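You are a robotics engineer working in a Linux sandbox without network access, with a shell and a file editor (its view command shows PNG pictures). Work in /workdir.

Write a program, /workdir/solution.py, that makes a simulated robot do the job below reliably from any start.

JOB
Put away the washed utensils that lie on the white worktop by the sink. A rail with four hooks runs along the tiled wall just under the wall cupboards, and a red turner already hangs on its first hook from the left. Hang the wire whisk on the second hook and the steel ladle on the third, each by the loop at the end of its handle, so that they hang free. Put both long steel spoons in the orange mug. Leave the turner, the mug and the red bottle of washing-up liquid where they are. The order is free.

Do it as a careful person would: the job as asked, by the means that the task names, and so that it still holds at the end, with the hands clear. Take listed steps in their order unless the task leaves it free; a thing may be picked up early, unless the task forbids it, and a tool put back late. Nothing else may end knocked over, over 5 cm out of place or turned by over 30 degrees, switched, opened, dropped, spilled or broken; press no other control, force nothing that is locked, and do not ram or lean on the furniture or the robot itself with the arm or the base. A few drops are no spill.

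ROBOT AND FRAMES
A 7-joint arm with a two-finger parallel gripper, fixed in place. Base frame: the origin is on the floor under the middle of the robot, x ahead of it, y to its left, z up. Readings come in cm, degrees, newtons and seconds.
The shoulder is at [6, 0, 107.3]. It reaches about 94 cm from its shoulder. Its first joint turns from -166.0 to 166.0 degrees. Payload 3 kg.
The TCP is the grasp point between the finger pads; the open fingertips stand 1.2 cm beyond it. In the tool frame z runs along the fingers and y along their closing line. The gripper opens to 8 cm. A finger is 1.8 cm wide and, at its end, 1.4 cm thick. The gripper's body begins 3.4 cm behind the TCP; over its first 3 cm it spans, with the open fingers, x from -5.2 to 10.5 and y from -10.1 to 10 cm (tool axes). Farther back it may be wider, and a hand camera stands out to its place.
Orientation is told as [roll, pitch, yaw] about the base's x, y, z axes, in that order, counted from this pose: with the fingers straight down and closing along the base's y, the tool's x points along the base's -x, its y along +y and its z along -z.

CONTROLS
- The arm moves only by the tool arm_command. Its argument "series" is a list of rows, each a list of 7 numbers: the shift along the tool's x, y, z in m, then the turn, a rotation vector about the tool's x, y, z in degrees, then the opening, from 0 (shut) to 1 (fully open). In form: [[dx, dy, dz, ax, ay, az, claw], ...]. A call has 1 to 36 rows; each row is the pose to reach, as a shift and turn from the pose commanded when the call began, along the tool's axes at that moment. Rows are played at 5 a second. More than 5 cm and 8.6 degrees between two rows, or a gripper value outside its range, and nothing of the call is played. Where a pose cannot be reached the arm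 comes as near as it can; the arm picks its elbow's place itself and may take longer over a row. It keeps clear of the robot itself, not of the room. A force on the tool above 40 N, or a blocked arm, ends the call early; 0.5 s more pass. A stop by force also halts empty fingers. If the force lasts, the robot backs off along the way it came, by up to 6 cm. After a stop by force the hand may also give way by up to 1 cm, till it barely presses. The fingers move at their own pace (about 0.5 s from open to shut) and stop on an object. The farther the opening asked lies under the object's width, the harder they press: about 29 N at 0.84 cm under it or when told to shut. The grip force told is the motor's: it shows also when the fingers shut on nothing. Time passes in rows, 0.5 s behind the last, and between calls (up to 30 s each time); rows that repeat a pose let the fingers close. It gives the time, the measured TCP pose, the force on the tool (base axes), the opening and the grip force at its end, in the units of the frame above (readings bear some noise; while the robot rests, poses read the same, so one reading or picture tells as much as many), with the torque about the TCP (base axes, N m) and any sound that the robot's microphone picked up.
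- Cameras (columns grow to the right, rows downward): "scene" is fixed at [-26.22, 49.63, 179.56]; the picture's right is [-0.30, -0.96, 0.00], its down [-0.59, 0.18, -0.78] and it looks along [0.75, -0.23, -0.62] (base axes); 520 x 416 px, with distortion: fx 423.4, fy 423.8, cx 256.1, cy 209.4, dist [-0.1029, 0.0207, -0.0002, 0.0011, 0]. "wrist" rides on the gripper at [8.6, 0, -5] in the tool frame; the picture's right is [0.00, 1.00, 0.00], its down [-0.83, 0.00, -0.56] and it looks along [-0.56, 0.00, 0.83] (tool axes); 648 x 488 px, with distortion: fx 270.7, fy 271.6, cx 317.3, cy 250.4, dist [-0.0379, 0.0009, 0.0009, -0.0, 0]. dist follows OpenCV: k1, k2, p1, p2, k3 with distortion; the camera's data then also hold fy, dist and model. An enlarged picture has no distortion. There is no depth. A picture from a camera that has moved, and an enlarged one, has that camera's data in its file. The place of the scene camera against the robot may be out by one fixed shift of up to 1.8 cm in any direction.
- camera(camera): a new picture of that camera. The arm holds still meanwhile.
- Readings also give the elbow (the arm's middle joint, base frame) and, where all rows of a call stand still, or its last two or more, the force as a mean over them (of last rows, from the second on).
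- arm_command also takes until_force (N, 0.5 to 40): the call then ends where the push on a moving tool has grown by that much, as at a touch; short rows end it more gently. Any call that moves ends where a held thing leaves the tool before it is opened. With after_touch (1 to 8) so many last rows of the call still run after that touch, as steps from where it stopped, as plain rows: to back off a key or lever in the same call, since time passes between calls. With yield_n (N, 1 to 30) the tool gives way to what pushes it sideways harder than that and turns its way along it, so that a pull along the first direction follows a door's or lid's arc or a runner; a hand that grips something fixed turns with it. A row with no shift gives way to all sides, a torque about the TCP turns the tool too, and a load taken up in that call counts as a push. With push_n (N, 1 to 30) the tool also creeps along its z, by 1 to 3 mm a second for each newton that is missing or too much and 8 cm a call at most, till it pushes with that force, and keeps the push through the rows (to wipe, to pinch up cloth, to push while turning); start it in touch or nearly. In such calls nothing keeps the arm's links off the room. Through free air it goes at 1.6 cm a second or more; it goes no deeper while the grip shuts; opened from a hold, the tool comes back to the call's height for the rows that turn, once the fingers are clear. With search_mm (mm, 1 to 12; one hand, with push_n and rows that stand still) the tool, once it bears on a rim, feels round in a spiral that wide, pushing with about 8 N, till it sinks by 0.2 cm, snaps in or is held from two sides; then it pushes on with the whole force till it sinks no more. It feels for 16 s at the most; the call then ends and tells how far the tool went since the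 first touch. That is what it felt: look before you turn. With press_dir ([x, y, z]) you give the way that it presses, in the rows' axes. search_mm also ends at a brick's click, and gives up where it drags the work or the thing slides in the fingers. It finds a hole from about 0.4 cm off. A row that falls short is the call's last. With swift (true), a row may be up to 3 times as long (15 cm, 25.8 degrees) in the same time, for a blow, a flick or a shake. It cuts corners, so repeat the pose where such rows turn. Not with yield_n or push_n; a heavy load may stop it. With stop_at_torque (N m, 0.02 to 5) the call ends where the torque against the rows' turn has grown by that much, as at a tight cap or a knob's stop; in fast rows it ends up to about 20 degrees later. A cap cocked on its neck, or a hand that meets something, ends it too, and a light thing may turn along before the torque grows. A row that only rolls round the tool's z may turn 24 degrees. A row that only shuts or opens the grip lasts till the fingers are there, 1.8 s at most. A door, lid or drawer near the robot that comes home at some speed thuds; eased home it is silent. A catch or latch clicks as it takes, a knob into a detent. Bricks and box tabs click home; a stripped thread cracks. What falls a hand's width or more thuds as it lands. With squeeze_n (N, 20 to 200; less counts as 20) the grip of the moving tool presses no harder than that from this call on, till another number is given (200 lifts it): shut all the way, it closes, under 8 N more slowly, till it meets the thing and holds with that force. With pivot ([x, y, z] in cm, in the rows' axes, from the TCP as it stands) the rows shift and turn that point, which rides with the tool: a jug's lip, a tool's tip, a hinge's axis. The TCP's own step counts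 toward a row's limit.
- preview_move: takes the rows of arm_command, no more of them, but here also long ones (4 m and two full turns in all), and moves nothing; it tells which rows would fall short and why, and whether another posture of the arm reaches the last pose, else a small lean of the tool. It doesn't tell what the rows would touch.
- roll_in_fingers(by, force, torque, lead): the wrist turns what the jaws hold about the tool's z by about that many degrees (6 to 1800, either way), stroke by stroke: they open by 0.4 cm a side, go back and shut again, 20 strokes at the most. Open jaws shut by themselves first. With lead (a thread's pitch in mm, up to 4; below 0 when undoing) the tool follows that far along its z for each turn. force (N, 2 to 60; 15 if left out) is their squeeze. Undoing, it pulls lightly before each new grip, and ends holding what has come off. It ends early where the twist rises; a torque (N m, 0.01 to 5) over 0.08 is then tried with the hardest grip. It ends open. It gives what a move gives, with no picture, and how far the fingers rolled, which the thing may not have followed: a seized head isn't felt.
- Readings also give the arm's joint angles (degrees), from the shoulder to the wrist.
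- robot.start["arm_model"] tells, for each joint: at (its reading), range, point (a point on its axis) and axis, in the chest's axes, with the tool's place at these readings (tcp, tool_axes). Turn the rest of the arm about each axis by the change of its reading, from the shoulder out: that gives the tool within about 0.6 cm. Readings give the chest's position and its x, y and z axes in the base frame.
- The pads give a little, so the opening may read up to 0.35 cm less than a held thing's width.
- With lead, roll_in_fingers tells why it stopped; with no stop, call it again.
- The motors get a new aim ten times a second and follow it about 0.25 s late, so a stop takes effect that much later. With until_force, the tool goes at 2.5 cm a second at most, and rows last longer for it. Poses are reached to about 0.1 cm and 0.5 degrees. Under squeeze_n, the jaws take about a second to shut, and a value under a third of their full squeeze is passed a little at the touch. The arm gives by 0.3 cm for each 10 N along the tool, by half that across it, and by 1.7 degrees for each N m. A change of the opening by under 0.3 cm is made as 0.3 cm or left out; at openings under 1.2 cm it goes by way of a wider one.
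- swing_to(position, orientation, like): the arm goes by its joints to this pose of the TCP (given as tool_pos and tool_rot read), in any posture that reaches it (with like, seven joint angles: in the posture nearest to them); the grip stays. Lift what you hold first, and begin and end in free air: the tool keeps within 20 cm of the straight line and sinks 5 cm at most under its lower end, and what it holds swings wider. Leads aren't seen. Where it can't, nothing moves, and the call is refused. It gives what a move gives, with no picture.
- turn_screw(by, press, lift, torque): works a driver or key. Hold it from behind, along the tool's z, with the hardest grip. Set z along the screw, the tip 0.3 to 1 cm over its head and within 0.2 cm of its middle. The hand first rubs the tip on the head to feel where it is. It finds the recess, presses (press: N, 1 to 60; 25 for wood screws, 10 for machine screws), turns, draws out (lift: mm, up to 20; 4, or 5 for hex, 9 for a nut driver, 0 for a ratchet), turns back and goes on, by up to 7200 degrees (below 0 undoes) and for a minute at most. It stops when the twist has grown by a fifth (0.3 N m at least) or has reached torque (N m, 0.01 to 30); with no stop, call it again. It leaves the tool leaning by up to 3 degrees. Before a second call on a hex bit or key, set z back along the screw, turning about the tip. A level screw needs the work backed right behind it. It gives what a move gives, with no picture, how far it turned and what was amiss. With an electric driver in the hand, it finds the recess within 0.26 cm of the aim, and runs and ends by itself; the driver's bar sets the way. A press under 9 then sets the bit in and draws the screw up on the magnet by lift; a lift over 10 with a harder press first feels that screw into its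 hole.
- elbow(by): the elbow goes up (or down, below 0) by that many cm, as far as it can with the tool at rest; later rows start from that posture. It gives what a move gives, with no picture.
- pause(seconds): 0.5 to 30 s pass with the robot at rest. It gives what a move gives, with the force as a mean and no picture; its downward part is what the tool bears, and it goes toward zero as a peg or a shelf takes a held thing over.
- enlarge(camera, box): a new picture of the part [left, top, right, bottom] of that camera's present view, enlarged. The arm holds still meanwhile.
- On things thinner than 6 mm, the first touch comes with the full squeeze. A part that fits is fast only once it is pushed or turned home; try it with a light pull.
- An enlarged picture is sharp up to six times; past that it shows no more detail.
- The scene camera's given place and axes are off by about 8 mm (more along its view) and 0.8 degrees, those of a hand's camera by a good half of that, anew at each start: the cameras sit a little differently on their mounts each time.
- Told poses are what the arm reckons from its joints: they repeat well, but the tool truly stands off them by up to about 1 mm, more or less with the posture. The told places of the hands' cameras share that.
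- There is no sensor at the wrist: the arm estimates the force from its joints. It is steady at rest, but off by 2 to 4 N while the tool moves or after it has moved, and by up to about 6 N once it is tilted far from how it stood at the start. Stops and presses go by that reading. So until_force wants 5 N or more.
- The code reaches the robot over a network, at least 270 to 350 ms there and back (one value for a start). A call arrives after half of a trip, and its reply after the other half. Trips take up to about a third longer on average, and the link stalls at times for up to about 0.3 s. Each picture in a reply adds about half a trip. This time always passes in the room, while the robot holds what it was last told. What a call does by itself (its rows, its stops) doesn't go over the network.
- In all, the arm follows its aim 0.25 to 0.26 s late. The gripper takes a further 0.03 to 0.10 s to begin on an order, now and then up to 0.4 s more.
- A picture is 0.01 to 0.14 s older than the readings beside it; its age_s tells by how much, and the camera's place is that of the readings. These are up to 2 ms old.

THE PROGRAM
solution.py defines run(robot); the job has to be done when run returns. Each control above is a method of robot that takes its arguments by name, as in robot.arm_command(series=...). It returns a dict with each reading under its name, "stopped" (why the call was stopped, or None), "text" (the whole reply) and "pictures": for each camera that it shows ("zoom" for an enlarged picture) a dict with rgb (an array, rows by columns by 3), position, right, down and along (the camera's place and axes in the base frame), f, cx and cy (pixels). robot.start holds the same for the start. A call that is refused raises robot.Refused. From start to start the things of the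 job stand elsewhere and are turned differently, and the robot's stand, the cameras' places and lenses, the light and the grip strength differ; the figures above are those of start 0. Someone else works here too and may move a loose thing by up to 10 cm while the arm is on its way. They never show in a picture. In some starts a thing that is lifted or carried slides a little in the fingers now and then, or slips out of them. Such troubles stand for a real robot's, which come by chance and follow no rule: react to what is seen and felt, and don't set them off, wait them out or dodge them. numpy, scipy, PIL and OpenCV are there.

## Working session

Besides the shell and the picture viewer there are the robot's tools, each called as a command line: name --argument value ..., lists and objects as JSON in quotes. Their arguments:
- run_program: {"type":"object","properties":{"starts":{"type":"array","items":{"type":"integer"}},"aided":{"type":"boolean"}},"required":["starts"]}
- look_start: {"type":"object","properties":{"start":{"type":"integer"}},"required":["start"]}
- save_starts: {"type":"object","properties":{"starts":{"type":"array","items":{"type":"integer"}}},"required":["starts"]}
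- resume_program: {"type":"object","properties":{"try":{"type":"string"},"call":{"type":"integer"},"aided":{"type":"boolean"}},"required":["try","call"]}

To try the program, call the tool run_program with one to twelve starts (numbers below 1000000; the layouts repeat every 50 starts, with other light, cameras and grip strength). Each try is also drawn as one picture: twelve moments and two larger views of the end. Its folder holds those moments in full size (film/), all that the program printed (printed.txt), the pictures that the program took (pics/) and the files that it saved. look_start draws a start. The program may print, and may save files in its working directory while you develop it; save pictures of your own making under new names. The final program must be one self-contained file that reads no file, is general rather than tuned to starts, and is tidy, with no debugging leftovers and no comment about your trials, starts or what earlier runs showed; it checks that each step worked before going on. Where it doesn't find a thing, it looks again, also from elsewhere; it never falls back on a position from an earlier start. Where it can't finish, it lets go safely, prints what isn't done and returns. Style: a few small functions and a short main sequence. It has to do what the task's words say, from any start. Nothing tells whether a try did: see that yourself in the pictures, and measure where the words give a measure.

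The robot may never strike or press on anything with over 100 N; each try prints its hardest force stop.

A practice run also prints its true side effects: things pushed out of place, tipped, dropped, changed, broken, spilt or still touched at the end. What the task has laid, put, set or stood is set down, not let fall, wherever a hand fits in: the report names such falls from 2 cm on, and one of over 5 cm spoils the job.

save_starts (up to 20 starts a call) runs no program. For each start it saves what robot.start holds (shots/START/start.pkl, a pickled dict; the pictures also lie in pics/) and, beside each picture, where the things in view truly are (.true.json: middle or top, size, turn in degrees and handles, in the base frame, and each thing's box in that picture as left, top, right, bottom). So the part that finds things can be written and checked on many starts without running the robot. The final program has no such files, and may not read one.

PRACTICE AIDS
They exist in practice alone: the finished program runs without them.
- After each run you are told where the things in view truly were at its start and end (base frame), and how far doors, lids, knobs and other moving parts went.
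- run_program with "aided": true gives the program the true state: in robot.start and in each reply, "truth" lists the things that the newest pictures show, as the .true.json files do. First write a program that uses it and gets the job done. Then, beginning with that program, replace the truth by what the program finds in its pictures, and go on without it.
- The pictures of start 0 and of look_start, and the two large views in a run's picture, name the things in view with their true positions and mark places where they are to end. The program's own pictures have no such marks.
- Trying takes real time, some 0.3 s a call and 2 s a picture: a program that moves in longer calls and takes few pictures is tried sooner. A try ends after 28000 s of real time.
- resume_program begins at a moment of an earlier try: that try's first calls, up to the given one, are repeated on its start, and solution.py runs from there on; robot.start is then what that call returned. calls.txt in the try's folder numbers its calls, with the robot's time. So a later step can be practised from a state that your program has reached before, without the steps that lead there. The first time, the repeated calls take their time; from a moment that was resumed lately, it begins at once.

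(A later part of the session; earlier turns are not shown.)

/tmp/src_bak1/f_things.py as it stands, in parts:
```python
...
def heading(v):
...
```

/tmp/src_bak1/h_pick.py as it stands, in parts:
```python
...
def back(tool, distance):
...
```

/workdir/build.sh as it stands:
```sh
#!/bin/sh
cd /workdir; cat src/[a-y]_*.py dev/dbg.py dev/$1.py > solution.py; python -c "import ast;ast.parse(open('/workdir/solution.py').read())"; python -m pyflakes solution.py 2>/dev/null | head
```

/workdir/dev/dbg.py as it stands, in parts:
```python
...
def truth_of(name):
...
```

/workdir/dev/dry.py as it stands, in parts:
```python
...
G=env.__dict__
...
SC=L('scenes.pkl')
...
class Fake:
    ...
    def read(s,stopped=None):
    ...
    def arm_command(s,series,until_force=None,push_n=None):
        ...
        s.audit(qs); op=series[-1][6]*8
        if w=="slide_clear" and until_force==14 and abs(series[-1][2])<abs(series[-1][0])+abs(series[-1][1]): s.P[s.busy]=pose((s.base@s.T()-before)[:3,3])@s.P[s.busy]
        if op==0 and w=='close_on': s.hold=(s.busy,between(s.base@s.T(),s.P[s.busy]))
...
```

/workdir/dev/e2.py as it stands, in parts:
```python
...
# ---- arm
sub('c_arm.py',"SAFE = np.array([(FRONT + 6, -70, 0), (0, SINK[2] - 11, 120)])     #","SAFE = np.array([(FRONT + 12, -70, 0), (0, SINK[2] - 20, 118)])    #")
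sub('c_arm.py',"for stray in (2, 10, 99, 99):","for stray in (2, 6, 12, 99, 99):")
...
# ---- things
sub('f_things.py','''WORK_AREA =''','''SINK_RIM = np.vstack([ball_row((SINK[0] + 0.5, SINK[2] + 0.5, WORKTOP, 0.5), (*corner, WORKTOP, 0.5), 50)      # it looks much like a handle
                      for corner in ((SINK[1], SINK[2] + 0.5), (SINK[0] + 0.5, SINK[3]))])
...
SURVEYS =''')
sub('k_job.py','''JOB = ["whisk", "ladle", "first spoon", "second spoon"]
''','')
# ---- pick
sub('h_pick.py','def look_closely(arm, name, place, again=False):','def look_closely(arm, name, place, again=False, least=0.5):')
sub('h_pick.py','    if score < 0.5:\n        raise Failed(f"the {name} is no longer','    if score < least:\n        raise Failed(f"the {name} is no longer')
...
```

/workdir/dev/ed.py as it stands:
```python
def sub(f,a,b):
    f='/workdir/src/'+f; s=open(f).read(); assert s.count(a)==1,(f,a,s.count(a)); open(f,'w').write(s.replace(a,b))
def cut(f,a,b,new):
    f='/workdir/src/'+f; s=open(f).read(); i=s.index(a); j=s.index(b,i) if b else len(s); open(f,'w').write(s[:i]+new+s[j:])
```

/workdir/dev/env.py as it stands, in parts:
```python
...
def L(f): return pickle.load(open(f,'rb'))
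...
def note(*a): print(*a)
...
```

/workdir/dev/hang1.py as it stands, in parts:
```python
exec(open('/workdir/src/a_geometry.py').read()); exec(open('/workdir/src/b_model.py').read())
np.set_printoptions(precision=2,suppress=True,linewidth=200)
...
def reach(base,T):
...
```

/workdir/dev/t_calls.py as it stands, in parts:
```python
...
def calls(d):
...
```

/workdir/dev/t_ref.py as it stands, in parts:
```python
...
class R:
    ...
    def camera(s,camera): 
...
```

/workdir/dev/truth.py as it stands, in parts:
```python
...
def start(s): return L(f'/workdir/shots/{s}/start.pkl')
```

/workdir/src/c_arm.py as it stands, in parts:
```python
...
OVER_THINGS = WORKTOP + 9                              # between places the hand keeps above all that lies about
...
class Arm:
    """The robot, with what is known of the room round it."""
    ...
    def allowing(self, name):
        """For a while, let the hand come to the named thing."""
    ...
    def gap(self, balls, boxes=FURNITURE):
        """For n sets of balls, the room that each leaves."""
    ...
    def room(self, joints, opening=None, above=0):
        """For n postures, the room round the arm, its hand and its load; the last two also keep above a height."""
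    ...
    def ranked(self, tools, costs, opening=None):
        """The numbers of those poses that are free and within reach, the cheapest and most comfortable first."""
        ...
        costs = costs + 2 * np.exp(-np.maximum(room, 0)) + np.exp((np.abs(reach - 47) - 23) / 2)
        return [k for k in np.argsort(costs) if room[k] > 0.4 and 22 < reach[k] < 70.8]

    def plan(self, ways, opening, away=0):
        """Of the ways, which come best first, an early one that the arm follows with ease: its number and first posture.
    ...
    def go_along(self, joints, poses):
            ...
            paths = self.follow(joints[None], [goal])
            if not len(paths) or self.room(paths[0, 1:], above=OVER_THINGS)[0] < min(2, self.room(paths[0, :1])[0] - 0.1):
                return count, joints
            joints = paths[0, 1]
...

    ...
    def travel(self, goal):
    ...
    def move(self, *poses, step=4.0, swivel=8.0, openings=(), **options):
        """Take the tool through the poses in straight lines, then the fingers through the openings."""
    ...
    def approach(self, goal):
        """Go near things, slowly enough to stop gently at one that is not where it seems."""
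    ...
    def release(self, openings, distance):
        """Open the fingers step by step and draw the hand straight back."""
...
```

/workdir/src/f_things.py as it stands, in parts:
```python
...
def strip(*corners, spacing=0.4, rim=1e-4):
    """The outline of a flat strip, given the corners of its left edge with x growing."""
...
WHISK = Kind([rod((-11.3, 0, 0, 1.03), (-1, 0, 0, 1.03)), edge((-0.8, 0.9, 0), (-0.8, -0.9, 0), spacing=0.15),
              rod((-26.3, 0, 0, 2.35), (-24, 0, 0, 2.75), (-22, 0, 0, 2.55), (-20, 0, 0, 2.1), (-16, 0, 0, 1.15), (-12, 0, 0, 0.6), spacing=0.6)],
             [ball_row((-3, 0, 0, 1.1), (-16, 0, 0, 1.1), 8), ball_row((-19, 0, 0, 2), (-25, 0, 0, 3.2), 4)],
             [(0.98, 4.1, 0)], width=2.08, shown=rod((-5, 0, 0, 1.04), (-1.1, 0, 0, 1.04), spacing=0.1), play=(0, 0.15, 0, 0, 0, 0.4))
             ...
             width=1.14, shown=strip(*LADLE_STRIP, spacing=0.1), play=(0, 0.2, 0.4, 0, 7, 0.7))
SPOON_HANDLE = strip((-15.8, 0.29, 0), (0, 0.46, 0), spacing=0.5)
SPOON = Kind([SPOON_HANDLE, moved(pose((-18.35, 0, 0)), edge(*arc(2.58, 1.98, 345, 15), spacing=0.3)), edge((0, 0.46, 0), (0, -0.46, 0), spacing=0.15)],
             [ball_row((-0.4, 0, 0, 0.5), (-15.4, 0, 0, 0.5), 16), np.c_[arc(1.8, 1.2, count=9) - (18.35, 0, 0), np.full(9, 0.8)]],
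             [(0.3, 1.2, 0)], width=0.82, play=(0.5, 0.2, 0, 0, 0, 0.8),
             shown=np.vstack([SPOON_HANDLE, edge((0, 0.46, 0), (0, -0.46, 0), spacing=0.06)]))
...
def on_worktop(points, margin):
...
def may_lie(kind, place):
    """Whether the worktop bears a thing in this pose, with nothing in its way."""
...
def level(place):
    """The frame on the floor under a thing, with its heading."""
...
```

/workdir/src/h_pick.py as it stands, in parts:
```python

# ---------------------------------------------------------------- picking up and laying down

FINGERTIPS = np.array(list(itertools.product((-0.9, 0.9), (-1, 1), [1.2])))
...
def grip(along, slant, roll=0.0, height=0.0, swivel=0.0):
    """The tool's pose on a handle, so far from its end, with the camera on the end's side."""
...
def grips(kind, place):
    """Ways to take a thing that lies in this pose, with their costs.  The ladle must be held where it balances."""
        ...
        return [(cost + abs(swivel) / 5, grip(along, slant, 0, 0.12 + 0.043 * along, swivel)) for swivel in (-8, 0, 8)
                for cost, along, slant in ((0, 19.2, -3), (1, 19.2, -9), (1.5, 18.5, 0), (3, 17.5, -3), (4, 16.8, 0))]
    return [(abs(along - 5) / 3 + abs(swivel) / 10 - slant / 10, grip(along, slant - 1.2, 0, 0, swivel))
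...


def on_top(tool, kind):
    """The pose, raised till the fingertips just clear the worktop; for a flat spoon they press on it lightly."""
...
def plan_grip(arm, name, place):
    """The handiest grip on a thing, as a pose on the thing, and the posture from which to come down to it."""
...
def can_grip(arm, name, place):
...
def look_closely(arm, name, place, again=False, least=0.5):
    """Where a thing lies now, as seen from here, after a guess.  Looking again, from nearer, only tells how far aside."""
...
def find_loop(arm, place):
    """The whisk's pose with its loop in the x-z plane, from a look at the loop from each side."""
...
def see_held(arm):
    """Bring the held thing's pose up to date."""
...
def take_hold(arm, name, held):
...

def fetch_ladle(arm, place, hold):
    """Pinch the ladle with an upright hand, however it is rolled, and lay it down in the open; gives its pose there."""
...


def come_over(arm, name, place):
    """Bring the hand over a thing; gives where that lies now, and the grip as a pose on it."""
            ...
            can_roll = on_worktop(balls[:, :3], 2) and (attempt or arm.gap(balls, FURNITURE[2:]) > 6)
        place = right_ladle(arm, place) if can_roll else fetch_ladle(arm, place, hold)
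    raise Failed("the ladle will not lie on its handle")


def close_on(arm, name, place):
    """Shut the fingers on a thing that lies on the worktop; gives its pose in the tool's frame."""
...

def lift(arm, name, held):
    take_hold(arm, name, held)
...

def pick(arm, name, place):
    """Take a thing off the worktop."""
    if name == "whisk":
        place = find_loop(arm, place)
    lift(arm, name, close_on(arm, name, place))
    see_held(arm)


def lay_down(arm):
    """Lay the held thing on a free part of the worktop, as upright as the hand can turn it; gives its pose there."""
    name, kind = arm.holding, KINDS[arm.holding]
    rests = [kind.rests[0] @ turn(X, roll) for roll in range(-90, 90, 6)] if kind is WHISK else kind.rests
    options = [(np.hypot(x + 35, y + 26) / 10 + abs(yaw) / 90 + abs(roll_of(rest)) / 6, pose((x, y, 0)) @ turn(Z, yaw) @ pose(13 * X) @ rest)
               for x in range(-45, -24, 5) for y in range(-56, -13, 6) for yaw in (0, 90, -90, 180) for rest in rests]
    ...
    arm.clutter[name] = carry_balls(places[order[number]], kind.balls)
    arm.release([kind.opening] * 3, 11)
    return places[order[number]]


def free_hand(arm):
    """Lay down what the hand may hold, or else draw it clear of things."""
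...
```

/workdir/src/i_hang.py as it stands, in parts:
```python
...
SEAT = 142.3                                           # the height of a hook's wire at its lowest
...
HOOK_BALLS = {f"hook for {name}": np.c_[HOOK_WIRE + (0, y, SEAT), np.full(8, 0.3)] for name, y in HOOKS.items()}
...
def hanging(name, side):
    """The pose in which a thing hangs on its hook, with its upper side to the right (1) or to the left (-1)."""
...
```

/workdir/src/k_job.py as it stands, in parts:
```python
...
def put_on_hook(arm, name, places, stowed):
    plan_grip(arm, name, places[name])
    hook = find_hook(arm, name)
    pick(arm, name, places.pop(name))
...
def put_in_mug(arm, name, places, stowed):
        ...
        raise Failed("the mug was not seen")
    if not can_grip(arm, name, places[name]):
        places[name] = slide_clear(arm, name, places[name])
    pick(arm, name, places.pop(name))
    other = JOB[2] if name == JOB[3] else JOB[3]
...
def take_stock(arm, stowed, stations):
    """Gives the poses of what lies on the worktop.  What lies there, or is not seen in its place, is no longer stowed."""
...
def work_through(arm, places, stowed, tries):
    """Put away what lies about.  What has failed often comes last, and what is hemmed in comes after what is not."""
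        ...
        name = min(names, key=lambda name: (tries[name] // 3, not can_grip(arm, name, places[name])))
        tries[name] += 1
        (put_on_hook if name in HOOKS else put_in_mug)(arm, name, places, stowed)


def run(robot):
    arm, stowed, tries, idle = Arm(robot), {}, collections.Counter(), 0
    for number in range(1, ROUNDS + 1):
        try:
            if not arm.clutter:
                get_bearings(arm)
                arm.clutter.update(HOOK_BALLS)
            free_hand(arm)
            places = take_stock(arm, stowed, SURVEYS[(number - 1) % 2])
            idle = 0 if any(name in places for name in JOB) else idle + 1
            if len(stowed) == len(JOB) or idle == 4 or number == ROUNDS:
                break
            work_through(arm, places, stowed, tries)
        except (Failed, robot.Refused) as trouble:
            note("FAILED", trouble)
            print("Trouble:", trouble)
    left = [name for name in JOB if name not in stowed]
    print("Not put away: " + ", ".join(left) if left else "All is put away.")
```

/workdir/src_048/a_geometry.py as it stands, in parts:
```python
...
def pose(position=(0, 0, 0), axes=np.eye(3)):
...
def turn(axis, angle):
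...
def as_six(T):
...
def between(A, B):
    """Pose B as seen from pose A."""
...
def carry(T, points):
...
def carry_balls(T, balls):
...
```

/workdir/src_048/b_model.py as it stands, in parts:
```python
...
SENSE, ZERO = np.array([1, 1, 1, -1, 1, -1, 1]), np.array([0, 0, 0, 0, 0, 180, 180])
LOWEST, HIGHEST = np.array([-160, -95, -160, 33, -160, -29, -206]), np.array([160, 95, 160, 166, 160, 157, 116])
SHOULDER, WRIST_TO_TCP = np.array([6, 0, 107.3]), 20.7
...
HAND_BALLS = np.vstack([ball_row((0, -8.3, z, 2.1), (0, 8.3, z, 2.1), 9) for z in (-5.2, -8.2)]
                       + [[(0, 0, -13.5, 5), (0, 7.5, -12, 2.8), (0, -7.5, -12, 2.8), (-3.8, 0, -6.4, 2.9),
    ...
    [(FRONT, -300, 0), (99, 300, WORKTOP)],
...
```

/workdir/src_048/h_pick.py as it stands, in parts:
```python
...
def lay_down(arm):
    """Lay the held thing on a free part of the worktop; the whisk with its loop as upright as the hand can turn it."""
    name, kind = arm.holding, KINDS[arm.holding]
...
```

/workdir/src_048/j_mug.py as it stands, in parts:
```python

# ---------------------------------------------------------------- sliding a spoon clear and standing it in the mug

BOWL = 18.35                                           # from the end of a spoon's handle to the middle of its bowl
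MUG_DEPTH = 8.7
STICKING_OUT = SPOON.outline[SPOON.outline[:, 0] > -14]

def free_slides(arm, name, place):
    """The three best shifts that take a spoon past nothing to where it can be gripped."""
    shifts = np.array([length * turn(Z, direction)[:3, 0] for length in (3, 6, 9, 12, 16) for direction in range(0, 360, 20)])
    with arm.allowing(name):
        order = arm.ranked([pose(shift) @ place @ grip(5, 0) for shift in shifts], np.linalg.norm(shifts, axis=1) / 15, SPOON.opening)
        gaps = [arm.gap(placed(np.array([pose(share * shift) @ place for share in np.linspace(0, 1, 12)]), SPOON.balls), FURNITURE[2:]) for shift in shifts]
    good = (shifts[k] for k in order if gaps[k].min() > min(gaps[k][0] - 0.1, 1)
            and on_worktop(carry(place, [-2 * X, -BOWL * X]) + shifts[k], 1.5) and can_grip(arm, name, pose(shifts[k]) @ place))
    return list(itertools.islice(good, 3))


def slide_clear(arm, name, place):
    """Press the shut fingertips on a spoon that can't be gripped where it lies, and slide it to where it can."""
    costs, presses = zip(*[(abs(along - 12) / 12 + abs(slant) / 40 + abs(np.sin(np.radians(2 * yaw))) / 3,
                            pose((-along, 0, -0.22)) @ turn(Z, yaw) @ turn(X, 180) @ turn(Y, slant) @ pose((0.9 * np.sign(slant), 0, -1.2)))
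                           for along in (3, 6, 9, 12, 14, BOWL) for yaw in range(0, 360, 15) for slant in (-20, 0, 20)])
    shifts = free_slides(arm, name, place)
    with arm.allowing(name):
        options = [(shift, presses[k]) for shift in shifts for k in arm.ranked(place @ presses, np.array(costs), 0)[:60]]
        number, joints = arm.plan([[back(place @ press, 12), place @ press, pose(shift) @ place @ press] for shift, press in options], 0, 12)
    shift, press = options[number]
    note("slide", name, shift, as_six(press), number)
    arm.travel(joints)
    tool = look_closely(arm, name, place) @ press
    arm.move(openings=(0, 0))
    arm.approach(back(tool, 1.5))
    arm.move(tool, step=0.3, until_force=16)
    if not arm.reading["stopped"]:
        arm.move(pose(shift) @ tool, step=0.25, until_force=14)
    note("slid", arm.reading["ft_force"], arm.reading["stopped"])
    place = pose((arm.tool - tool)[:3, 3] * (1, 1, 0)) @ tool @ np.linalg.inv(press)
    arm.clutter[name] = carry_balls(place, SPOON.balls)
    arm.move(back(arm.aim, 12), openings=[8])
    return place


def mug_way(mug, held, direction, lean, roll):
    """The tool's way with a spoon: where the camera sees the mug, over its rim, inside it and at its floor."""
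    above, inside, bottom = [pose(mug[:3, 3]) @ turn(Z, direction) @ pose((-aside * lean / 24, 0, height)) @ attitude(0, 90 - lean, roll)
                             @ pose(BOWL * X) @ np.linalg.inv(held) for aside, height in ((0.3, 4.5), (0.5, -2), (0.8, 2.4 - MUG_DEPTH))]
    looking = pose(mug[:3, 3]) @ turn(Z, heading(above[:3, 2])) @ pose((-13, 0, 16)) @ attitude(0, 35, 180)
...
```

```bash
cd /workdir/dev; cp -r ../src ../src_pre_drag; cat > e1.py <<'E'
from ed import *
sub('b_model.py','np.array([160, 95, 160, 166, 160, 157, 116])','np.array([160, 95, 160, 169, 160, 157, 116])')
sub('c_arm.py','22 < reach[k] < 70.8','20 < reach[k] < 70.8')
sub('c_arm.py','''            if not len(paths) or self.room(paths[0, 1:], above=OVER_THINGS)[0] < min(2, self.room(paths[0, :1])[0] - 0.1):
''','''            if (not len(paths) or np.minimum(paths[0, 1] - LOWEST, HIGHEST - paths[0, 1]).min() < 2
                    or self.room(paths[0, 1:], above=OVER_THINGS)[0] < min(2, self.room(paths[0, :1])[0] - 0.1)):
''')
sub('h_pick.py','((0, 19.2, -3), (1, 19.2, -9), (1.5, 18.5, 0), (3, 17.5, -3), (4, 16.8, 0))','((0, 19.2, -3), (1, 19.2, -9), (1.5, 18.5, 0), (3, 19.2, -15), (3, 17.5, -3))')
cut('h_pick.py','def fetch_ladle','def come_over','''def free_slides(arm, name, place):
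    """The three best ways to slide a thing past nothing to where it can be gripped, each as a row of moves.  A spoon can't be turned."""
    kind, upright = KINDS[name], level(place) @ KINDS[name].rests[0]
    middle = pose(carry(place, kind.balls[:, :3].mean(0)))
    sixes = np.array([(*length * turn(Z, direction)[:3, 0], 0, 0, yaw) for length in (3, 6, 9, 12, 16) for direction in range(0, 360, 20)
                      for yaw in ([0] if kind is SPOON else range(-90, 91, 30))])
    slides = np.array([middle @ nudges(np.linspace(0 * six, six, 12)) @ np.linalg.inv(middle) for six in sixes])
    with arm.allowing(name):
        gaps = np.array([arm.gap(placed(slide @ place, kind.balls), FURNITURE[2:]) for slide in slides])
        costs = np.linalg.norm(sixes / (15, 15, 15, 90, 90, 90), axis=1) + 6 * np.exp(-gaps[:, -1] / 4) * (kind is LADLE)
        order = arm.ranked(slides[:, -1] @ upright @ min(grips(kind, upright), key=lambda one: one[0])[1], costs, kind.opening)
    good = (slides[k] for k in order if gaps[k].min() > min(gaps[k, 0] - 0.1, 1)
            and on_worktop(carry(slides[k, -1] @ place, kind.balls[2:, :3]), 5 if kind is LADLE else 0) and can_grip(arm, name, slides[k, -1] @ place))
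    return list(itertools.islice(good, 3))


def touches(kind):
    """Ways to get hold of a thing to slide it: the cost, a point on the thing, and the tool's pose as seen from there."""
    if kind is SPOON:
        return [(abs(along - 12) / 12 + abs(slant) / 40 + abs(np.sin(np.radians(2 * yaw))) / 3, (-along, 0, -0.22),
                 grip(0, slant, swivel=yaw) @ pose((0.9 * np.sign(slant), 0, -1.2)))
                for along in (3, 6, 9, 12, 14, BOWL) for yaw in range(0, 360, 15) for slant in (-20, 0, 20)]
    return [(abs(along - 14) / 8 + abs(slant) / 30, (-along, 0, 0.87 * (kind is LADLE)), grip(0, slant, swivel=yaw))
            for along in range(4, 20 if kind is LADLE else 11, 3) for yaw in (0, 180) for slant in range(-30, 31, 15)]


def slide_clear(arm, name, place):
    """Slide a thing to where it can be gripped, a spoon under the shut fingertips, anything else between them; gives its pose there."""
    kind, opening = KINDS[name], 4 * (KINDS[name] is not SPOON)
    tool_at = lambda place, point, hold: on_top(pose(carry(place, point), level(place)[:3, :3]) @ hold, kind)
    costs, tools = map(np.array, zip(*[(cost, tool_at(place, *touch)) for cost, *touch in touches(kind)]))
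    clear, slides = gap_to_balls(placed(tools, HAND_BALLS), carry_balls(place, kind.balls)) > 0, free_slides(arm, name, place)
    with arm.allowing(name):
        options = [(slide, k) for slide in slides for k in arm.ranked(tools, costs, opening)[:60] if clear[k]]
        number, joints = arm.plan([[back(tools[k], 12), *slide @ tools[k]] for slide, k in options], opening, 12)
    slide, k = options[number]
    note("slide", name, as_six(between(level(place), level(slide[-1] @ place))), touches(kind)[k][1], as_six(touches(kind)[k][2]), number)
    arm.travel(joints)
    place = look_closely(arm, name, place)
    tool = tool_at(place, *touches(kind)[k][1:])
    arm.move(openings=[opening] * 2)
    arm.approach(back(tool, 1.5))
    arm.move(tool, step=0.3, until_force=16)
    if not arm.reading["stopped"]:
        if opening:
            arm.move(openings=(0, 0))
        arm.move(*slide[1:] @ tool, step=0.25, swivel=1.5, until_force=14)
    note("slid", arm.reading["ft_force"], arm.reading["stopped"], arm.width)
    place = level(arm.tool @ np.linalg.inv(tool) @ place) @ between(level(place), place)
    arm.clutter[name] = carry_balls(place, kind.balls)
    arm.move(openings=[opening] * 2)
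    arm.move(back(arm.aim, 12), step=2, openings=[8])
    return place


''')
sub('h_pick.py','else fetch_ladle(arm, place, hold)','else slide_clear(arm, name, place)')
cut('h_pick.py','def lift(','def lay_down','''def pick(arm, name, place):
    """Take a thing off the worktop."""
    if name == "whisk":
        place = find_loop(arm, place)
    take_hold(arm, name, close_on(arm, name, place))
    del arm.clutter[name]
    arm.move(pose(2 * Z) @ arm.aim, step=0.7)
    arm.move(pose(11 * Z) @ arm.aim, step=2)
    see_held(arm)


''')
sub('h_pick.py','as upright as the hand can turn it; gives its pose there."""','as upright as the hand can turn it."""')
sub('h_pick.py','if kind is WHISK else kind.rests\n','if kind is WHISK else kind.rests[:1]\n')
sub('h_pick.py','''    arm.release([kind.opening] * 3, 11)
    return places[order[number]]
''','''    arm.release([kind.opening] * 3, 11)
''')
sub('h_pick.py','picking up and laying down\n','picking up, sliding and laying down\n')
cut('j_mug.py','def free_slides','def mug_way','')
sub('j_mug.py','sliding a spoon clear and standing it in the mug','standing a spoon in the mug')
sub('j_mug.py','''BOWL = 18.35                                           # from the end of a spoon's handle to the middle of its bowl
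''','')
sub('f_things.py','SPOON_HANDLE = strip(','''BOWL = 18.35                                           # from the end of a spoon's handle to the middle of its bowl
SPOON_HANDLE = strip(''')
sub('f_things.py','pose((-18.35, 0, 0))','pose(-BOWL * X)')
sub('f_things.py','- (18.35, 0, 0)','- BOWL * X')
sub('k_job.py','''    plan_grip(arm, name, places[name])
''','')
sub('k_job.py','''    if not can_grip(arm, name, places[name]):
        places[name] = slide_clear(arm, name, places[name])
''','')
sub('k_job.py','''        tries[name] += 1
''','''        tries[name] += 1
        if not can_grip(arm, name, places[name]):
            places[name] = slide_clear(arm, name, places[name])
''')
E
./py e1.py; cat > t_map2.py <<'E'
from dry import *
import env
kindname=sys.argv[1]; kind=KINDS[kindname]
rng=np.random.default_rng(int(sys.argv[3])); bad=0; n=0; lost=0
class Stop(Exception): pass
def stop(s,j): raise Stop
Arm.travel=stop
G['note']=lambda *a: print('     ',*a)
for i in range(int(sys.argv[2])):
    s=rng.integers(40); base,P=SC[s]
    arm=Arm(Fake(L(f'/workdir/shots/{s}/start.pkl'),base,P)); arm.base=base; arm.clutter=dict(HOOK_BALLS)
    others={m:carry_balls(T,KINDS[m].balls) for m,T in P.items() if m not in('whisk','ladle')}
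    arm.clutter.update(others)
    while True:
        T=pose((rng.uniform(-54,-8),rng.uniform(-50,-9),0))@turn(Z,rng.uniform(0,360))@pose((19 if kind is LADLE else 10)*X)@kind.rests[0]
        b=carry_balls(T,kind.balls)
        if may_lie(kind,T) and arm.gap(b,FURNITURE[2:])>0: break
    arm.clutter[kindname]=b; n+=1
    if not can_grip(arm,kindname,T):
        bad+=1; t0=time.time()
        print(s,'grip at',carry(T,-19*X)[:2].round(),'heading',round(heading(T[:3,0])),'from shoulder',(carry(T,-19*X)-carry(base,SHOULDER))[:2].round(),flush=True)
        try: slide_clear(arm,kindname,T)
        except Stop: print('      ok %.1fs'%(time.time()-t0))
        except Failed as e: lost+=1; print('      LOST',len(free_slides(arm,kindname,T)),'%.1fs'%(time.time()-t0))
print(bad,lost,'of',n)
E
(./py t_map2.py ladle 100 1 > /tmp/m1.txt 2>&1 &  ./py t_map2.py whisk 60 2 > /tmp/m2.txt 2>&1; wait); cat /tmp/m1.txt /tmp/m2.txt | cut -c1-170
```

```text
18 grip at [-20. -38.] heading 175 from shoulder [ 72. -38.]
      LOST 3 1.4s
22 grip at [-54. -39.] heading 152 from shoulder [ 23. -10.]
      slide ladle [-14.58 -18.97   0.     0.    -0.   -60.  ] (-16, 0, 0.87) [  0.     0.     0.   173.87   0.    46.59] 0
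      ok 1.3s
27 grip at [-37. -32.] heading 132 from shoulder [ 45. -27.]
      slide ladle [ -0.5  -11.99   0.     0.     0.    -0.  ] (-10, 0, 0.87) [  0.   0.   0.   0. 180.   0.] 0
      ok 0.4s
32 grip at [-19. -35.] heading -129 from shoulder [ 58. -16.]
      LOST 3 0.6s
33 grip at [-35. -31.] heading -42 from shoulder [ 48. -17.]
      slide ladle [-6.28 10.22  0.    0.    0.    0.  ] (-13, 0, 0.87) [  0.   0.   0.   0. 180.   0.] 0
      ok 0.4s
13 grip at [-14. -33.] heading 30 from shoulder [ 69. -19.]
      LOST 3 1.8s
37 grip at [-51. -11.] heading -128 from shoulder [26. -1.]
      slide ladle [-14.13  -0.86   0.     0.    -0.   -60.  ] (-16, 0, 0.87) [  0.     0.     0.   173.87   0.    46.59] 0
      ok 0.5s
31 grip at [-52. -34.] heading -158 from shoulder [26. -5.]
      slide ladle [-15.06  -0.59   0.     0.    -0.    30.  ] (-16, 0, 0.87) [  0.     0.     0.   173.87   0.    46.59] 0
      ok 0.5s
23 grip at [-11. -23.] heading -149 from shoulder [67. -4.]
      slide ladle [  0.5  -17.79   0.     0.    -0.   -30.  ] (-13, 0, 0.87) [  0.   0.   0. 180.   0.   0.] 1
      ok 0.4s
6 grip at [-51. -24.] heading 17 from shoulder [26. -4.]
      slide ladle [11.98  0.68  0.    0.    0.    0.  ] (-13, 0, 0.87) [   0.    0.    0.   -0. -165.   -0.] 0
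      ok 0.4s
39 grip at [-26. -40.] heading 36 from shoulder [ 52. -20.]
      slide ladle [11.54 11.08  0.    0.    0.   -0.  ] (-7, 0, 0.87) [  0.   0.   0.   0. 180.   0.] 1
      ok 0.7s
11 grip at [-24. -27.] heading -47 from shoulder [ 63. -13.]
      slide ladle [-5.84  1.37  0.    0.   -0.   -0.  ] (-13, 0, 0.87) [  0.   0.   0.   0. 180.   0.] 0
      ok 0.4s
15 grip at [-28. -33.] heading -30 from shoulder [ 59. -13.]
      slide ladle [-7.77  4.54  0.    0.    0.    0.  ] (-16, 0, 0.87) [  0.   0.   0. 180.   0.   0.] 0
      ok 0.4s
28 grip at [-10. -19.] heading -105 from shoulder [ 80. -19.]
      LOST 3 0.6s
10 grip at [-11. -14.] heading 49 from shoulder [66. 34.]
      slide ladle [-11.86   1.83   0.     0.     0.    -0.  ] (-19, 0, 0.87) [  0.   0.   0. 180.   0.   0.] 1
      ok 0.7s
23 grip at [-48. -37.] heading -20 from shoulder [ 29. -17.]
      LOST 3 0.7s
17 grip at [-31. -41.] heading 34 from shoulder [ 51. -26.]
      slide ladle [14.38  7.02  0.    0.    0.   -0.  ] (-7, 0, 0.87) [  0.   0.   0.   0. 180.   0.] 3
      ok 0.9s
32 grip at [-16. -29.] heading 46 from shoulder [62. -9.]
      slide ladle [ 1.68  5.76  0.    0.    0.   -0.  ] (-10, 0, 0.87) [  0.   0.   0.   0. 180.   0.] 0
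      ok 0.9s
20 grip at [-12. -24.] heading -7 from shoulder [ 69. -15.]
      slide ladle [-10.04   6.57   0.     0.     0.    -0.  ] (-19, 0, 0.87) [  0.   0.   0. 180.   0.   0.] 0
      ok 0.5s
19 5 of 100
19 grip at [-57.  -7.] heading -20 from shoulder [20.  2.]
      slide whisk [16.    0.05  0.    0.    0.   -0.  ] (-10, 0, 0.0) [   0.    0.    0.   -0. -165.   -0.] 0
      ok 0.5s
1 0 of 60
```

```bash
cd /workdir/dev; cat > e2.py <<'E'
from ed import *
sub('h_pick.py','for slant in range(-30, 31, 15)]','for slant in range(-45, 46, 15)]')
s=open('dry.py').read()
a='''if w=="slide_clear" and until_force==14 and abs(series[-1][2])<abs(series[-1][0])+abs(series[-1][1]): s.P[s.busy]=pose((s.base@s.T()-before)[:3,3])@s.P[s.busy]'''
assert a in s
s=s.replace(a,'''if w=="slide_clear" and until_force==14 and abs((s.base@s.T()-before)[2,3])<.3: s.P[s.busy]=s.base@s.T()@np.linalg.inv(before)@s.P[s.busy]''')
open('dry.py','w').write(s)
E
./py e2.py; (./py dry.py 0 20 > /tmp/d1.txt 2>&1 & ./py dry.py 20 40 > /tmp/d2.txt 2>&1; wait); cat /tmp/d1.txt /tmp/d2.txt | cut -c1-220
```

```text
0  27s 276 calls OK {} ['lead 7', 'lead 7', 'slide first spoon']
1  24s 247 calls OK {} ['lead 7', 'lead 7']
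2  22s 273 calls OK {} ['lead 7', 'lead 7', 'slide first spoon']
3  21s 246 calls OK {} ['lead 7', 'lead 7', 'slide second spoon']
4  23s 250 calls OK {} ['lead 7', 'lead 7']
5  24s 265 calls OK {} ['lead 7', 'lead 4', 'slide second spoon']
6  30s 254 calls OK {} ['lead 6', 'lead 4']
7  19s 251 calls OK {} ['lead 7', 'lead 7']
8  28s 240 calls OK {} ['lead 7', 'lead 7', 'slide second spoon']
9  17s 241 calls OK {} ['lead 6', 'lead 5', 'slide first spoon', 'slide second spoon']
10  31s 245 calls OK {'free_hand': np.float64(-0.0), 'swing_to': np.float64(-0.0)} ['lead 7', 'lead 4', 'slide first spoon']
11  28s 255 calls OK {} ['lead 6', 'lead 7', 'slide first spoon']
12  22s 244 calls OK {} ['lead 7', 'lead 7']
13  29s 265 calls OK {} ['lead 7', 'lead 7', 'slide first spoon', 'slide second spoon']
14  31s 257 calls OK {} ['lead 7', 'lead 4', 'slide second spoon']
15  25s 255 calls OK {} ['lead 7', 'lead 7', 'slide first spoon']
16  20s 239 calls OK {'free_hand': np.float64(-2.5), 'swing_to': np.float64(-2.5)} ['lead 7', 'lead 7']
17  22s 238 calls OK {} ['lead 6', 'lead 7']
18  18s 263 calls OK {} ['lead 5', 'lead 7', 'slide first spoon']
19  25s 254 calls OK {} ['lead 7', 'lead 7']
20  19s 242 calls OK {} ['lead 5', 'lead 7', 'slide second spoon']
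21  24s 254 calls OK {} ['lead 6', 'lead 7', 'slide second spoon']
22  22s 263 calls OK {'close_on': np.float64(-0.0), 'pick': np.float64(-0.0)} ['lead 6', 'lead 4']
23  28s 217 calls OK {} ['lead 6', 'lead 4', 'slide second spoon']
24  22s 263 calls OK {} ['lead 5', 'lead 7', 'slide second spoon']
25  23s 238 calls OK {} ['lead 7', 'lead 7']
26  25s 273 calls OK {'free_hand': np.float64(-4.0), 'swing_to': np.float64(-4.0)} ['lead 5', 'lead 7']
27  23s 262 calls OK {} ['lead 4', 'lead 7', 'slide first spoon', 'slide second spoon']
28  21s 268 calls OK {} ['lead 5', 'lead 7']
29  32s 252 calls OK {'swing_to': np.float64(-0.1)} ['lead 7', 'lead 7']
30  32s 247 calls OK {} ['lead 7', 'lead 7', 'slide second spoon']
31  30s 236 calls OK {} ['lead 7', 'lead 4']
32  24s 253 calls OK {} ['lead 5', 'lead 4']
33  26s 247 calls OK {} ['lead 7', 'lead 7']
34  27s 291 calls OK {} ['short in pick', 'FAILED the arm stopped: short of its aim', 'lay down whisk', 'lead 7', 'lead 7']
35  21s 254 calls OK {} ['lead 7', 'lead 4', 'slide second spoon']
36  26s 269 calls OK {} ['lead 7', 'lead 4', 'slide first spoon', 'slide second spoon']
37  24s 224 calls OK {} ['lead 7', 'lead 7']
38  32s 261 calls OK {'free_hand': np.float64(-0.8), 'swing_to': np.float64(-0.8)} ['lead 7', 'lead 4']
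39  24s 233 calls OK {} ['lead 6', 'lead 4']
```

```bash
cd /workdir/dev; cat svset.py t_f3.py; cat t_drop.py; ls /workdir/runs | tail -30; df -h /workdir | tail -1
```

```text
from fits import *
def surveys(run):
    d=glob.glob('../runs/'+run.replace('_','_start'))[0]; fs=sorted(glob.glob(d+'/view*.pkl')); R=[L(f) for f in fs]; out=[]; cur=[]
    for i,r in enumerate(R+[dict(tag='')]):
        if r['tag']=='survey': cur.append(r)
        if cur and (r['tag']!='survey'): out.append((cur,R[min(i,len(R)-1)])); cur=[]
    return d,out
def make(d,rs,nxt):
    arm=fake_arm(L(d+'/start.pkl')); vs=[]; tr=None
    for r in rs:
        p=dict(r['pic']); p['rgb']=cv2.imdecode(p['rgb'],1); arm.reading=r['reading']; arm.base=r['base']; arm.mount=r['mount']; vs.append(View(arm,p))
        for t in r['reading'].get('truth',[]):
            if t['name']=='ladle': tr=t
    arm.base,arm.mount=nxt['base'],nxt['mount']
    return arm,vs,tr
def truth_pose(arm,t):
    c,h=carry(arm.base,t['centre']),carry(arm.base,t['handles'][0]); return c,h
def err(arm,t,place):
    c,h=truth_pose(arm,t); return np.linalg.norm(carry(place,(-9,0,1.3))-h)+np.linalg.norm(carry(place,(-14.45,0,4.3))-c)
if __name__=='__main__':
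  for run in sys.argv[1:]:
    d,S=surveys(run)
    for k,(rs,nxt) in enumerate(S):
        ts=[t for r in rs for t in r['reading'].get('truth',[]) if t['name']=='ladle']
        print(run,k,len(rs),rs[0]['reading']['time_s'],ts and (carry(nxt['base'],ts[-1]['centre']).round(1),carry(nxt['base'],ts[-1]['handles'][0]).round(1),ts[-1]['tilt']))
from svset import *
SET=[('048_108',(2,3,6,7)),('048_126',(1,2,3)),('045_89',(1,2)),('048_110',(3,4)),('032_54',(1,2,7)),('040_84',(2,3)),('048_116',(2,3))]
def prep(run,k):
    d,S=surveys(run); arm,vs,t=make(d,*S[k])
    # hide mug and spoons as the survey does, from the truth
    for r in S[k][0]:
        for u in r['reading'].get('truth',[]):
            if 'mug' in u['name']:
                c=carry(arm.base,u['centre'])
                for v in vs: v.hide(np.array([[*c,6]]))
    return arm,vs,t
if __name__=='__main__':
  for run,ks in SET[int(sys.argv[1])::2]:
    for k in ks:
        arm,vs,t=prep(run,k); print('==',run,k)
        for nm,f in (('bowl',ladle_sightings(vs)),('strip',sightings(vs,LADLE))):
            F=sorted([(s*may_lie(LADLE,p),err(arm,t,p),p) for p,s in f],key=lambda x:-x[0])
            good=[x for x in F if x[1]<4][:1]; bad=[x for x in F if x[1]>=4][:1]
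            print('  ',nm,'good',[('%.2f e%.1f r%.0f'%(s,e,roll_of(p))) for s,e,p in good],'bad',[('%.2f e%.1f r%.0f'%(s,e,roll_of(p)),p[:2,3].round(),round(heading(p[:3,0]))) for s,e,p in bad])
from t_calls import *
for d in sorted(glob.glob('../runs/03[1-9]_*')+glob.glob('../runs/04[058]_*')+glob.glob('../runs/05*')):
    nm=d.split('/')[-1].replace('_start','_')
    try: C=calls(nm)
    except Exception: continue
    done=False
    for i,c in enumerate(C):
        h=c['holding']
        if not h: done=False
        if h and not done and c['stopped'] and 'left the tool' in c['stopped']:
            done=True
            T=c['base']@toolof(c)@c['held']; kind=KINDS[h]
            com=carry(T,(-20 if h=='ladle' else -13,0,0))
            fin=None
            for c2 in C[i+1:]:
                if c2['time_s']<c['time_s']+6: continue
                ts=[t for t in c2.get('truth',[]) if h.split()[-1] in t['name']]
                if ts:
                    t=min(ts,key=lambda t:np.linalg.norm((carry(c2['base'],t['centre'])-com)[:2])); 
                    ctr=carry(c2['base'],t['centre']); fin=(ctr, t['tilt'] if 'tilt' in t else None, t['foot_top_z'], (heading(carry(c2['base'],t['handles'][0])-ctr) if t.get('handles') else 0)); break
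            print(nm,h,c['who'],'t%.0f'%c['time_s'],'com',com.round(0),'rise %.0f'%np.degrees(np.arcsin(T[2,0])),'->',fin and (fin[0].round(0),fin[1],fin[2],round(fin[3])))
040_start86
040_start88
041_start84
042_start84
043_start84
044_start76
045_start124
045_start75
045_start77
045_start79
045_start81
045_start83
045_start84
045_start85
045_start87
045_start89
046_start124
047_start124
048_start101
048_start102
048_start104
048_start105
048_start107
048_start108
048_start110
048_start111
048_start113
048_start114
048_start116
048_start126
/dev/vda        252G  6.2G   75G   8% /
```

```bash
cd /workdir/dev; sed -i 's/^    return arm,vs,t$/    for v in vs: v.hide(SINK_RIM)\n    return arm,vs,t/' t_f3.py; (./py t_f3.py 0 > /tmp/f0.txt 2>&1 & ./py t_f3.py 1 > /tmp/f1.txt 2>&1; wait); cat /tmp/f0.txt /tmp/f1.txt | cut -c1-170; for r in 108 110 126; do tail -n 2 /workdir/runs/048_start$r/calls.txt | cut -c1-150; done
```

```text
== 048_108 2
   bowl good ['0.34 e1.0 r-30'] bad [('0.21 e4.5 r180', array([-48.,   4.]), 132)]
   strip good [] bad [('0.35 e83.1 r0', array([-42., -57.]), -91)]
== 048_108 3
   bowl good ['0.35 e1.3 r-30'] bad [('0.30 e5.0 r180', array([-48.,   4.]), 131)]
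   strip good [] bad [('0.18 e51.3 r0', array([-56., -36.]), -89)]
== 048_108 6
   bowl good ['0.29 e0.8 r30'] bad [('0.21 e4.4 r115', array([-39.,  10.]), 82)]
   strip good [] bad [('0.19 e110.3 r0', array([-61., -63.]), -104)]
== 048_108 7
   bowl good ['0.31 e0.8 r30'] bad [('0.25 e5.2 r150', array([-39.,  10.]), 90)]
   strip good [] bad [('0.00 e100.3 r0', array([  5., -14.]), 92)]
== 045_89 1
   bowl good ['0.25 e1.3 r-30'] bad [('0.29 e107.0 r84', array([-22., -46.]), -178)]
   strip good [] bad [('0.35 e82.6 r0', array([-42., -56.]), -90)]
== 045_89 2
   bowl good ['0.38 e1.0 r-30'] bad [('0.23 e4.1 r150', array([-55.,   4.]), 135)]
   strip good [] bad [('0.37 e81.0 r0', array([-46., -32.]), 66)]
== 032_54 1
   bowl good ['0.44 e1.9 r-54'] bad [('0.40 e4.1 r-150', array([-43., -18.]), -161)]
   strip good ['0.51 e2.6 r0'] bad [('0.41 e11.5 r0', array([-20.,  -9.]), 21)]
== 032_54 2
   bowl good ['0.65 e0.7 r-54'] bad [('0.26 e27.2 r-30', array([-39., -22.]), 91)]
   strip good ['0.28 e4.0 r0'] bad [('0.32 e5.4 r0', array([-46., -18.]), 176)]
== 032_54 7
   bowl good ['0.59 e0.8 r-84'] bad [('0.22 e4.8 r-30', array([-20., -26.]), 1)]
   strip good [] bad [('0.25 e9.1 r0', array([-21., -25.]), 12)]
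== 048_116 2
   bowl good [] bad [('0.28 e146.8 r-30', array([-39., -20.]), 91)]
   strip good [] bad [('0.34 e153.9 r0', array([-40., -24.]), 91)]
== 048_116 3
   bowl good [] bad [('0.14 e184.6 r0', array([-59., -47.]), 171)]
   strip good [] bad [('0.32 e182.2 r0', array([-31., -51.]), -5)]
== 048_126 1
   bowl good [] bad [('0.26 e87.0 r84', array([-22., -46.]), -179)]
   strip good ['0.35 e1.5 r0'] bad [('0.34 e51.5 r0', array([-42., -55.]), -95)]
== 048_126 2
   bowl good [] bad [('0.23 e114.2 r84', array([-24., -85.]), -92)]
   strip good ['0.61 e1.2 r0'] bad [('0.37 e45.3 r0', array([-50., -29.]), 92)]
== 048_126 3
   bowl good [] bad [('0.20 e113.2 r84', array([-24., -84.]), -89)]
   strip good ['0.56 e1.4 r0'] bad [('0.30 e11.3 r0', array([-58., -16.]), 169)]
== 048_110 3
   bowl good ['0.43 e2.4 r-54'] bad [('0.35 e4.7 r-150', array([-64., -24.]), -152)]
   strip good [] bad [('0.29 e72.1 r0', array([-30., -60.]), -79)]
== 048_110 4
   bowl good ['0.38 e3.9 r-150'] bad [('0.38 e4.1 r-150', array([-65., -25.]), -150)]
   strip good [] bad [('0.38 e43.4 r0', array([-45., -29.]), 76)]
== 040_84 2
   bowl good [] bad [('0.24 e114.2 r-115', array([-25., -65.]), -81)]
   strip good [] bad [('0.37 e112.2 r0', array([-49., -34.]), 81)]
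== 040_84 3
   bowl good [] bad [('0.11 e151.0 r54', array([-19., -67.]), 14)]
   strip good [] bad [('0.17 e91.0 r0', array([-68., -34.]), -131)]
617 1285.1 s swing_to
618 1285.5 s enlarge
2282 4738.7 s swing_to
2283 4739.0 s enlarge
490 979.1 s swing_to
491 979.5 s enlarge
```

```bash
cd /workdir; for r in 108 110 126 116; do echo == $r; grep -v "TRUE\|spot\|held\|close\|bar" runs/048_start$r/log.txt | cut -c1-150 | head -32 | tail -24; done; head -5 runs/048_start108/calls.txt
```

```text
== 108
[275/505] plan 105 [array([-95., -33.,  13.]), array([-67., -81.,   3.])] [  31.26  -31.54  -10.32  146.02 -132.95   86.75 -147.11]
[275/505] lead 7
[306/564] hook again 0.41 [-0.03 -0.05 -0.03] [28, 29, 30]
[312/573] lowered -0.10 [-1.5   0.11  0.97] [-4.1, -2.1, 1.8] None
[314/577] tug [-1.54  0.1   0.9 ] [-3.5, -1.3, 0.9] stopped in row 5: the force on the tool changed by as much as was asked; the commanded pose now li
[319/588] swung [-4.8, -3.2, 1.4] None
[330/605] hangs whisk 0.68 32
[357/641] hook ladle 0.68 [ -0.12 -10.32 142.49] [33, 34]
[391/684] down [-0.08 -0.03 -0.07 -0.11  0.2   0.19] [-1.9, -0.7, 3.4] None
[394/689] grip 1.11 27.60
[398/700] plan 5 [array([ 79., -66.,  44.]), array([ 75., -72.,  45.])] [  0.13  -5.75 -28.53 122.63  82.15 109.58  83.26]
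[398/700] lead 4
[438/763] hangs whisk 0.66 38
[442/768] hangs ladle 0.08 39
[450/778] hangs ladle 0.11 40
[499/858] end -0.40 1.00
[505/865] end -0.05 0.00
[509/869] down [ 0.02  0.02 -0.14  0.01  0.1   0.12] [-1.3, 0.6, 5.2] None
[512/873] grip 0.75 28.30
[516/881] mug plan (225, 24, 60) 3 [ -22.9   -18.56  -22.1   133.75  -37.14   36.35 -129.73]
[548/940] lowered 0 0.04 [-4.0, -0.6, 3.2] None 0.75
[566/963] stands 1.02 -132.73 [-0.34 -0.34  0.24 -0.    2.5  -1.85] 50
[566/963] slide first spoon [-11.28   4.1    0.  ] [-18.35  -0.     0.98   0.   180.     0.  ] 0
[574/973] end -0.03 1.00
== 110
[194/364] hook again 0.66 [-0.05  0.1   0.16] [16, 17, 18]
[199/374] lowered -0.10 [-1.69 -0.09  1.78] [0.7, 2.7, 6.9] None
[206/386] lowered -0.40 [-1.81  0.11  0.98] [3.0, 3.4, 0.4] None
[208/390] tug [-1.97  0.01  0.85] [1.9, 3.1, -0.7] stopped in row 5: the force on the tool changed by as much as was asked; the commanded pose now lie
[212/399] swung [1.4, 1.5, 0.3] None
[222/415] hangs whisk 0.63 21
[252/452] hook ladle 0.69 [  0.03 -10.56 142.61] [22, 23]
[285/504] down [-0.01  0.02 -0.04  0.   -0.2  -0.  ] [2.2, 0.6, 0.1] None
[288/508] grip 1.13 22.00
[308/533] hangs whisk 0.74 26
[403/664] hook ladle 0.69 [  0.04 -10.19 142.43] [32, 33]
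[418/686] FAILED the ladle is no longer where it was seen
[431/701] hangs whisk 0.74 35
[513/823] hook ladle 0.73 [ -0.12 -10.14 142.4 ] [40, 41]
[546/870] down [-0.04  0.04 -0.01  0.19  0.    0.22] [0.6, 0.1, 1.3] None
[549/875] grip 1.13 22.00
[552/883] plan 14 [array([ 79., -66.,  44.]), array([ 83., -62.,  48.])] [ 92.36 -18.2  -23.6  133.61 105.21  61.04  75.91]
[552/883] lead 5
[581/926] hangs whisk 0.77 45
[584/930] hangs ladle 0.09 46
[598/946] hangs ladle 0.12 47
[663/1055] end -0.00 1.00
[668/1061] end -0.07 0.00
[672/1065] down [-0.04  0.01 -0.16  0.01  0.1   0.11] [-1.4, -1.1, 4.5] None
== 126
[193/396] hook again 0.56 [ 0.07 -0.05  0.02] [16, 17, 18]
[199/405] lowered -0.10 [-1.46  0.06  1.02] [-1.1, 2.1, 1.8] None
[201/409] tug [-1.51  0.09  0.97] [-1.7, 4.5, 1.7] stopped in row 6: the force on the tool changed by as much as was asked; the commanded pose now lie
[207/419] swung [-1.8, 0.1, 4.2] None
[216/435] hangs whisk 0.80 20
[246/468] hook ladle 0.70 [ -0.36  -9.74 142.34] [21, 22]
[281/511] down [-0.03 -0.04  0.    0.    0.   -0.11] [-0.2, 0.1, 1.9] None
[284/515] grip 1.12 25.80
[287/524] plan 2 [array([ 87., -66.,  29.]), array([ 70., -74.,  34.])] [ 48.5    0.7    8.42 118.55  93.36 112.78  95.06]
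[287/524] lead 7
[318/599] FAILED the ladle is not between the fingers
[320/601] lay down ladle [-17.  -20.   92.6   0.   -5.3   0. ]
[369/677] hangs whisk 0.76 26
[383/694] hangs ladle 0.05 27
[404/719] hangs ladle 0.11 28
[454/817] end 0.17 1.00
[460/824] end -0.00 0.00
[464/828] down [ 0.    0.03 -0.18 -0.1   0.   -0.04] [-0.7, -1.4, 6.9] None
[467/832] grip 0.76 26.50
[470/841] mug plan (75, 24, -90) 49 [ 97.59  26.68 -76.08 100.09  61.16  59.18 108.56]
[492/878] lowered 0 0.02 [-0.5, 1.1, 2.0] None 0.76
[516/908] stands 1.11 76.61 [ 0.25  0.19  0.18 -0.    0.67  3.18] 39
[520/914] end -0.80 1.00
[525/921] end 0.00 0.00
== 116
[187/403] hook again 0.37 [ 0.06 -0.14  0.06] [16, 17, 18]
[193/413] lowered -0.10 [-1.55  0.11  1.03] [1.6, 0.8, 2.1] None
[196/416] tug [-1.74 -0.02  0.91] [2.6, -0.4, -0.5] stopped in row 8: the force on the tool changed by as much as was asked; the commanded pose now li
[200/424] swung [1.7, -2.3, 2.4] None
[210/439] hangs whisk 0.76 20
[238/472] hook ladle 0.66 [ -0.06  -9.26 142.51] [21, 22]
[257/501] FAILED the ladle is no longer where it was seen
[274/521] hangs whisk 0.77 24
[360/651] hook ladle 0.66 [ -0.75 -10.17 142.53] [30, 31]
[394/691] down [-0.03 -0.02 -0.04  0.1  -0.1  -0.11] [2.6, -1.2, 2.0] None
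[396/695] grip 1.10 33.00
[400/703] plan 2 [array([ 89., -69.,  41.]), array([ 75., -72.,  45.])] [ 24.86  -7.54   5.15 128.1   95.91 105.01  81.33]
[400/703] lead 5
[439/776] lowered 0 [0.24 0.12 2.68] [6.5, -0.3, 2.7] stopped in row 6: the force on the tool changed by as much as was asked; the commanded pose now 
[449/793] FAILED the arm stopped: short of its aim
[450/795] lay down ladle [-22.  -20.   92.6   0.   -5.3   0. ]
[472/825] hangs whisk 0.80 38
[475/830] hangs ladle 0.22 39
[482/841] hangs ladle 0.11 40
[545/944] end -0.35 1.00
[550/950] end -0.10 0.00
[555/954] down [ 0.01  0.06 -0.18 -0.01  0.2  -0.06] [1.8, 1.6, 4.9] None
[557/958] grip 0.82 33.70
[561/966] mug plan (240, 24, 30) 3 [  15.91  -32.42   -4.8   144.04  -39.12   52.67 -106.19]
1 0.2 s camera
2 3.5 s arm_command
3 5.7 s swing_to
4 7.3 s swing_to
5 8.8 s swing_to
```

```bash
cd /workdir/dev; cat > mkres.py <<'E'
"""mkres.py run time: writes res.py, which goes on from that moment with only the ladle left"""
from t_calls import *
nm,t=sys.argv[1],float(sys.argv[2]); d='../runs/'+nm.replace('_','_start')
R=[r for r in map(L,sorted(glob.glob(d+'/view*.pkl'))) if r['reading']['time_s']<=t][-1]
lines=[l.split() for l in open(d+'/calls.txt')]; print([l for l in lines if float(l[1])<=t][-1])
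stowed=sys.argv[3].split(',') if len(sys.argv)>3 else ['whisk','first spoon','second spoon']
open('res.py','w').write(f'''
def run(robot):
    class Proxy:
        def __init__(s,r): s.r=r; s.start=dict(r.pause(seconds=0.5)); s.start['pictures']=r.camera(camera='wrist')['pictures']
        def __getattr__(s,n): return getattr(s.r,n)
    robot=Proxy(robot)
    arm=Arm(robot); arm.base=np.array({R['base'].tolist()}); arm.mount=np.array({R['mount'].tolist()}); arm.clutter.update(HOOK_BALLS)
    arm.clutter['whisk']=carry_balls(pose((0,0,SEAT))@hanging('whisk',-1),WHISK.balls)
    stowed,tries,idle={{n:np.eye(4) for n in {stowed}}},collections.Counter(),0
    for number in range(1, 7):
        try:
            free_hand(arm)
            places = take_stock(arm, stowed, SURVEYS[(number - 1) % 2]); truth_of('ladle')
            if 'mug' in places and 'first spoon' in stowed and 'first spoon' not in arm.clutter:
                arm.clutter['first spoon']=carry_balls(see_standing(arm,places['mug']),SPOON.balls)
            idle = 0 if any(name in places for name in JOB) else idle + 1
            if len(stowed) == len(JOB) or idle == 3:
                break
            work_through(arm, places, stowed, tries)
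            if len(stowed) == len(JOB): break
        except (Failed, robot.Refused) as trouble:
            note("FAILED", trouble)
    print(list(stowed))
''')
E
./py mkres.py 048_108 1286; cd ..; ./build.sh res
```

```text
['618', '1285.5', 's', 'enlarge']
```

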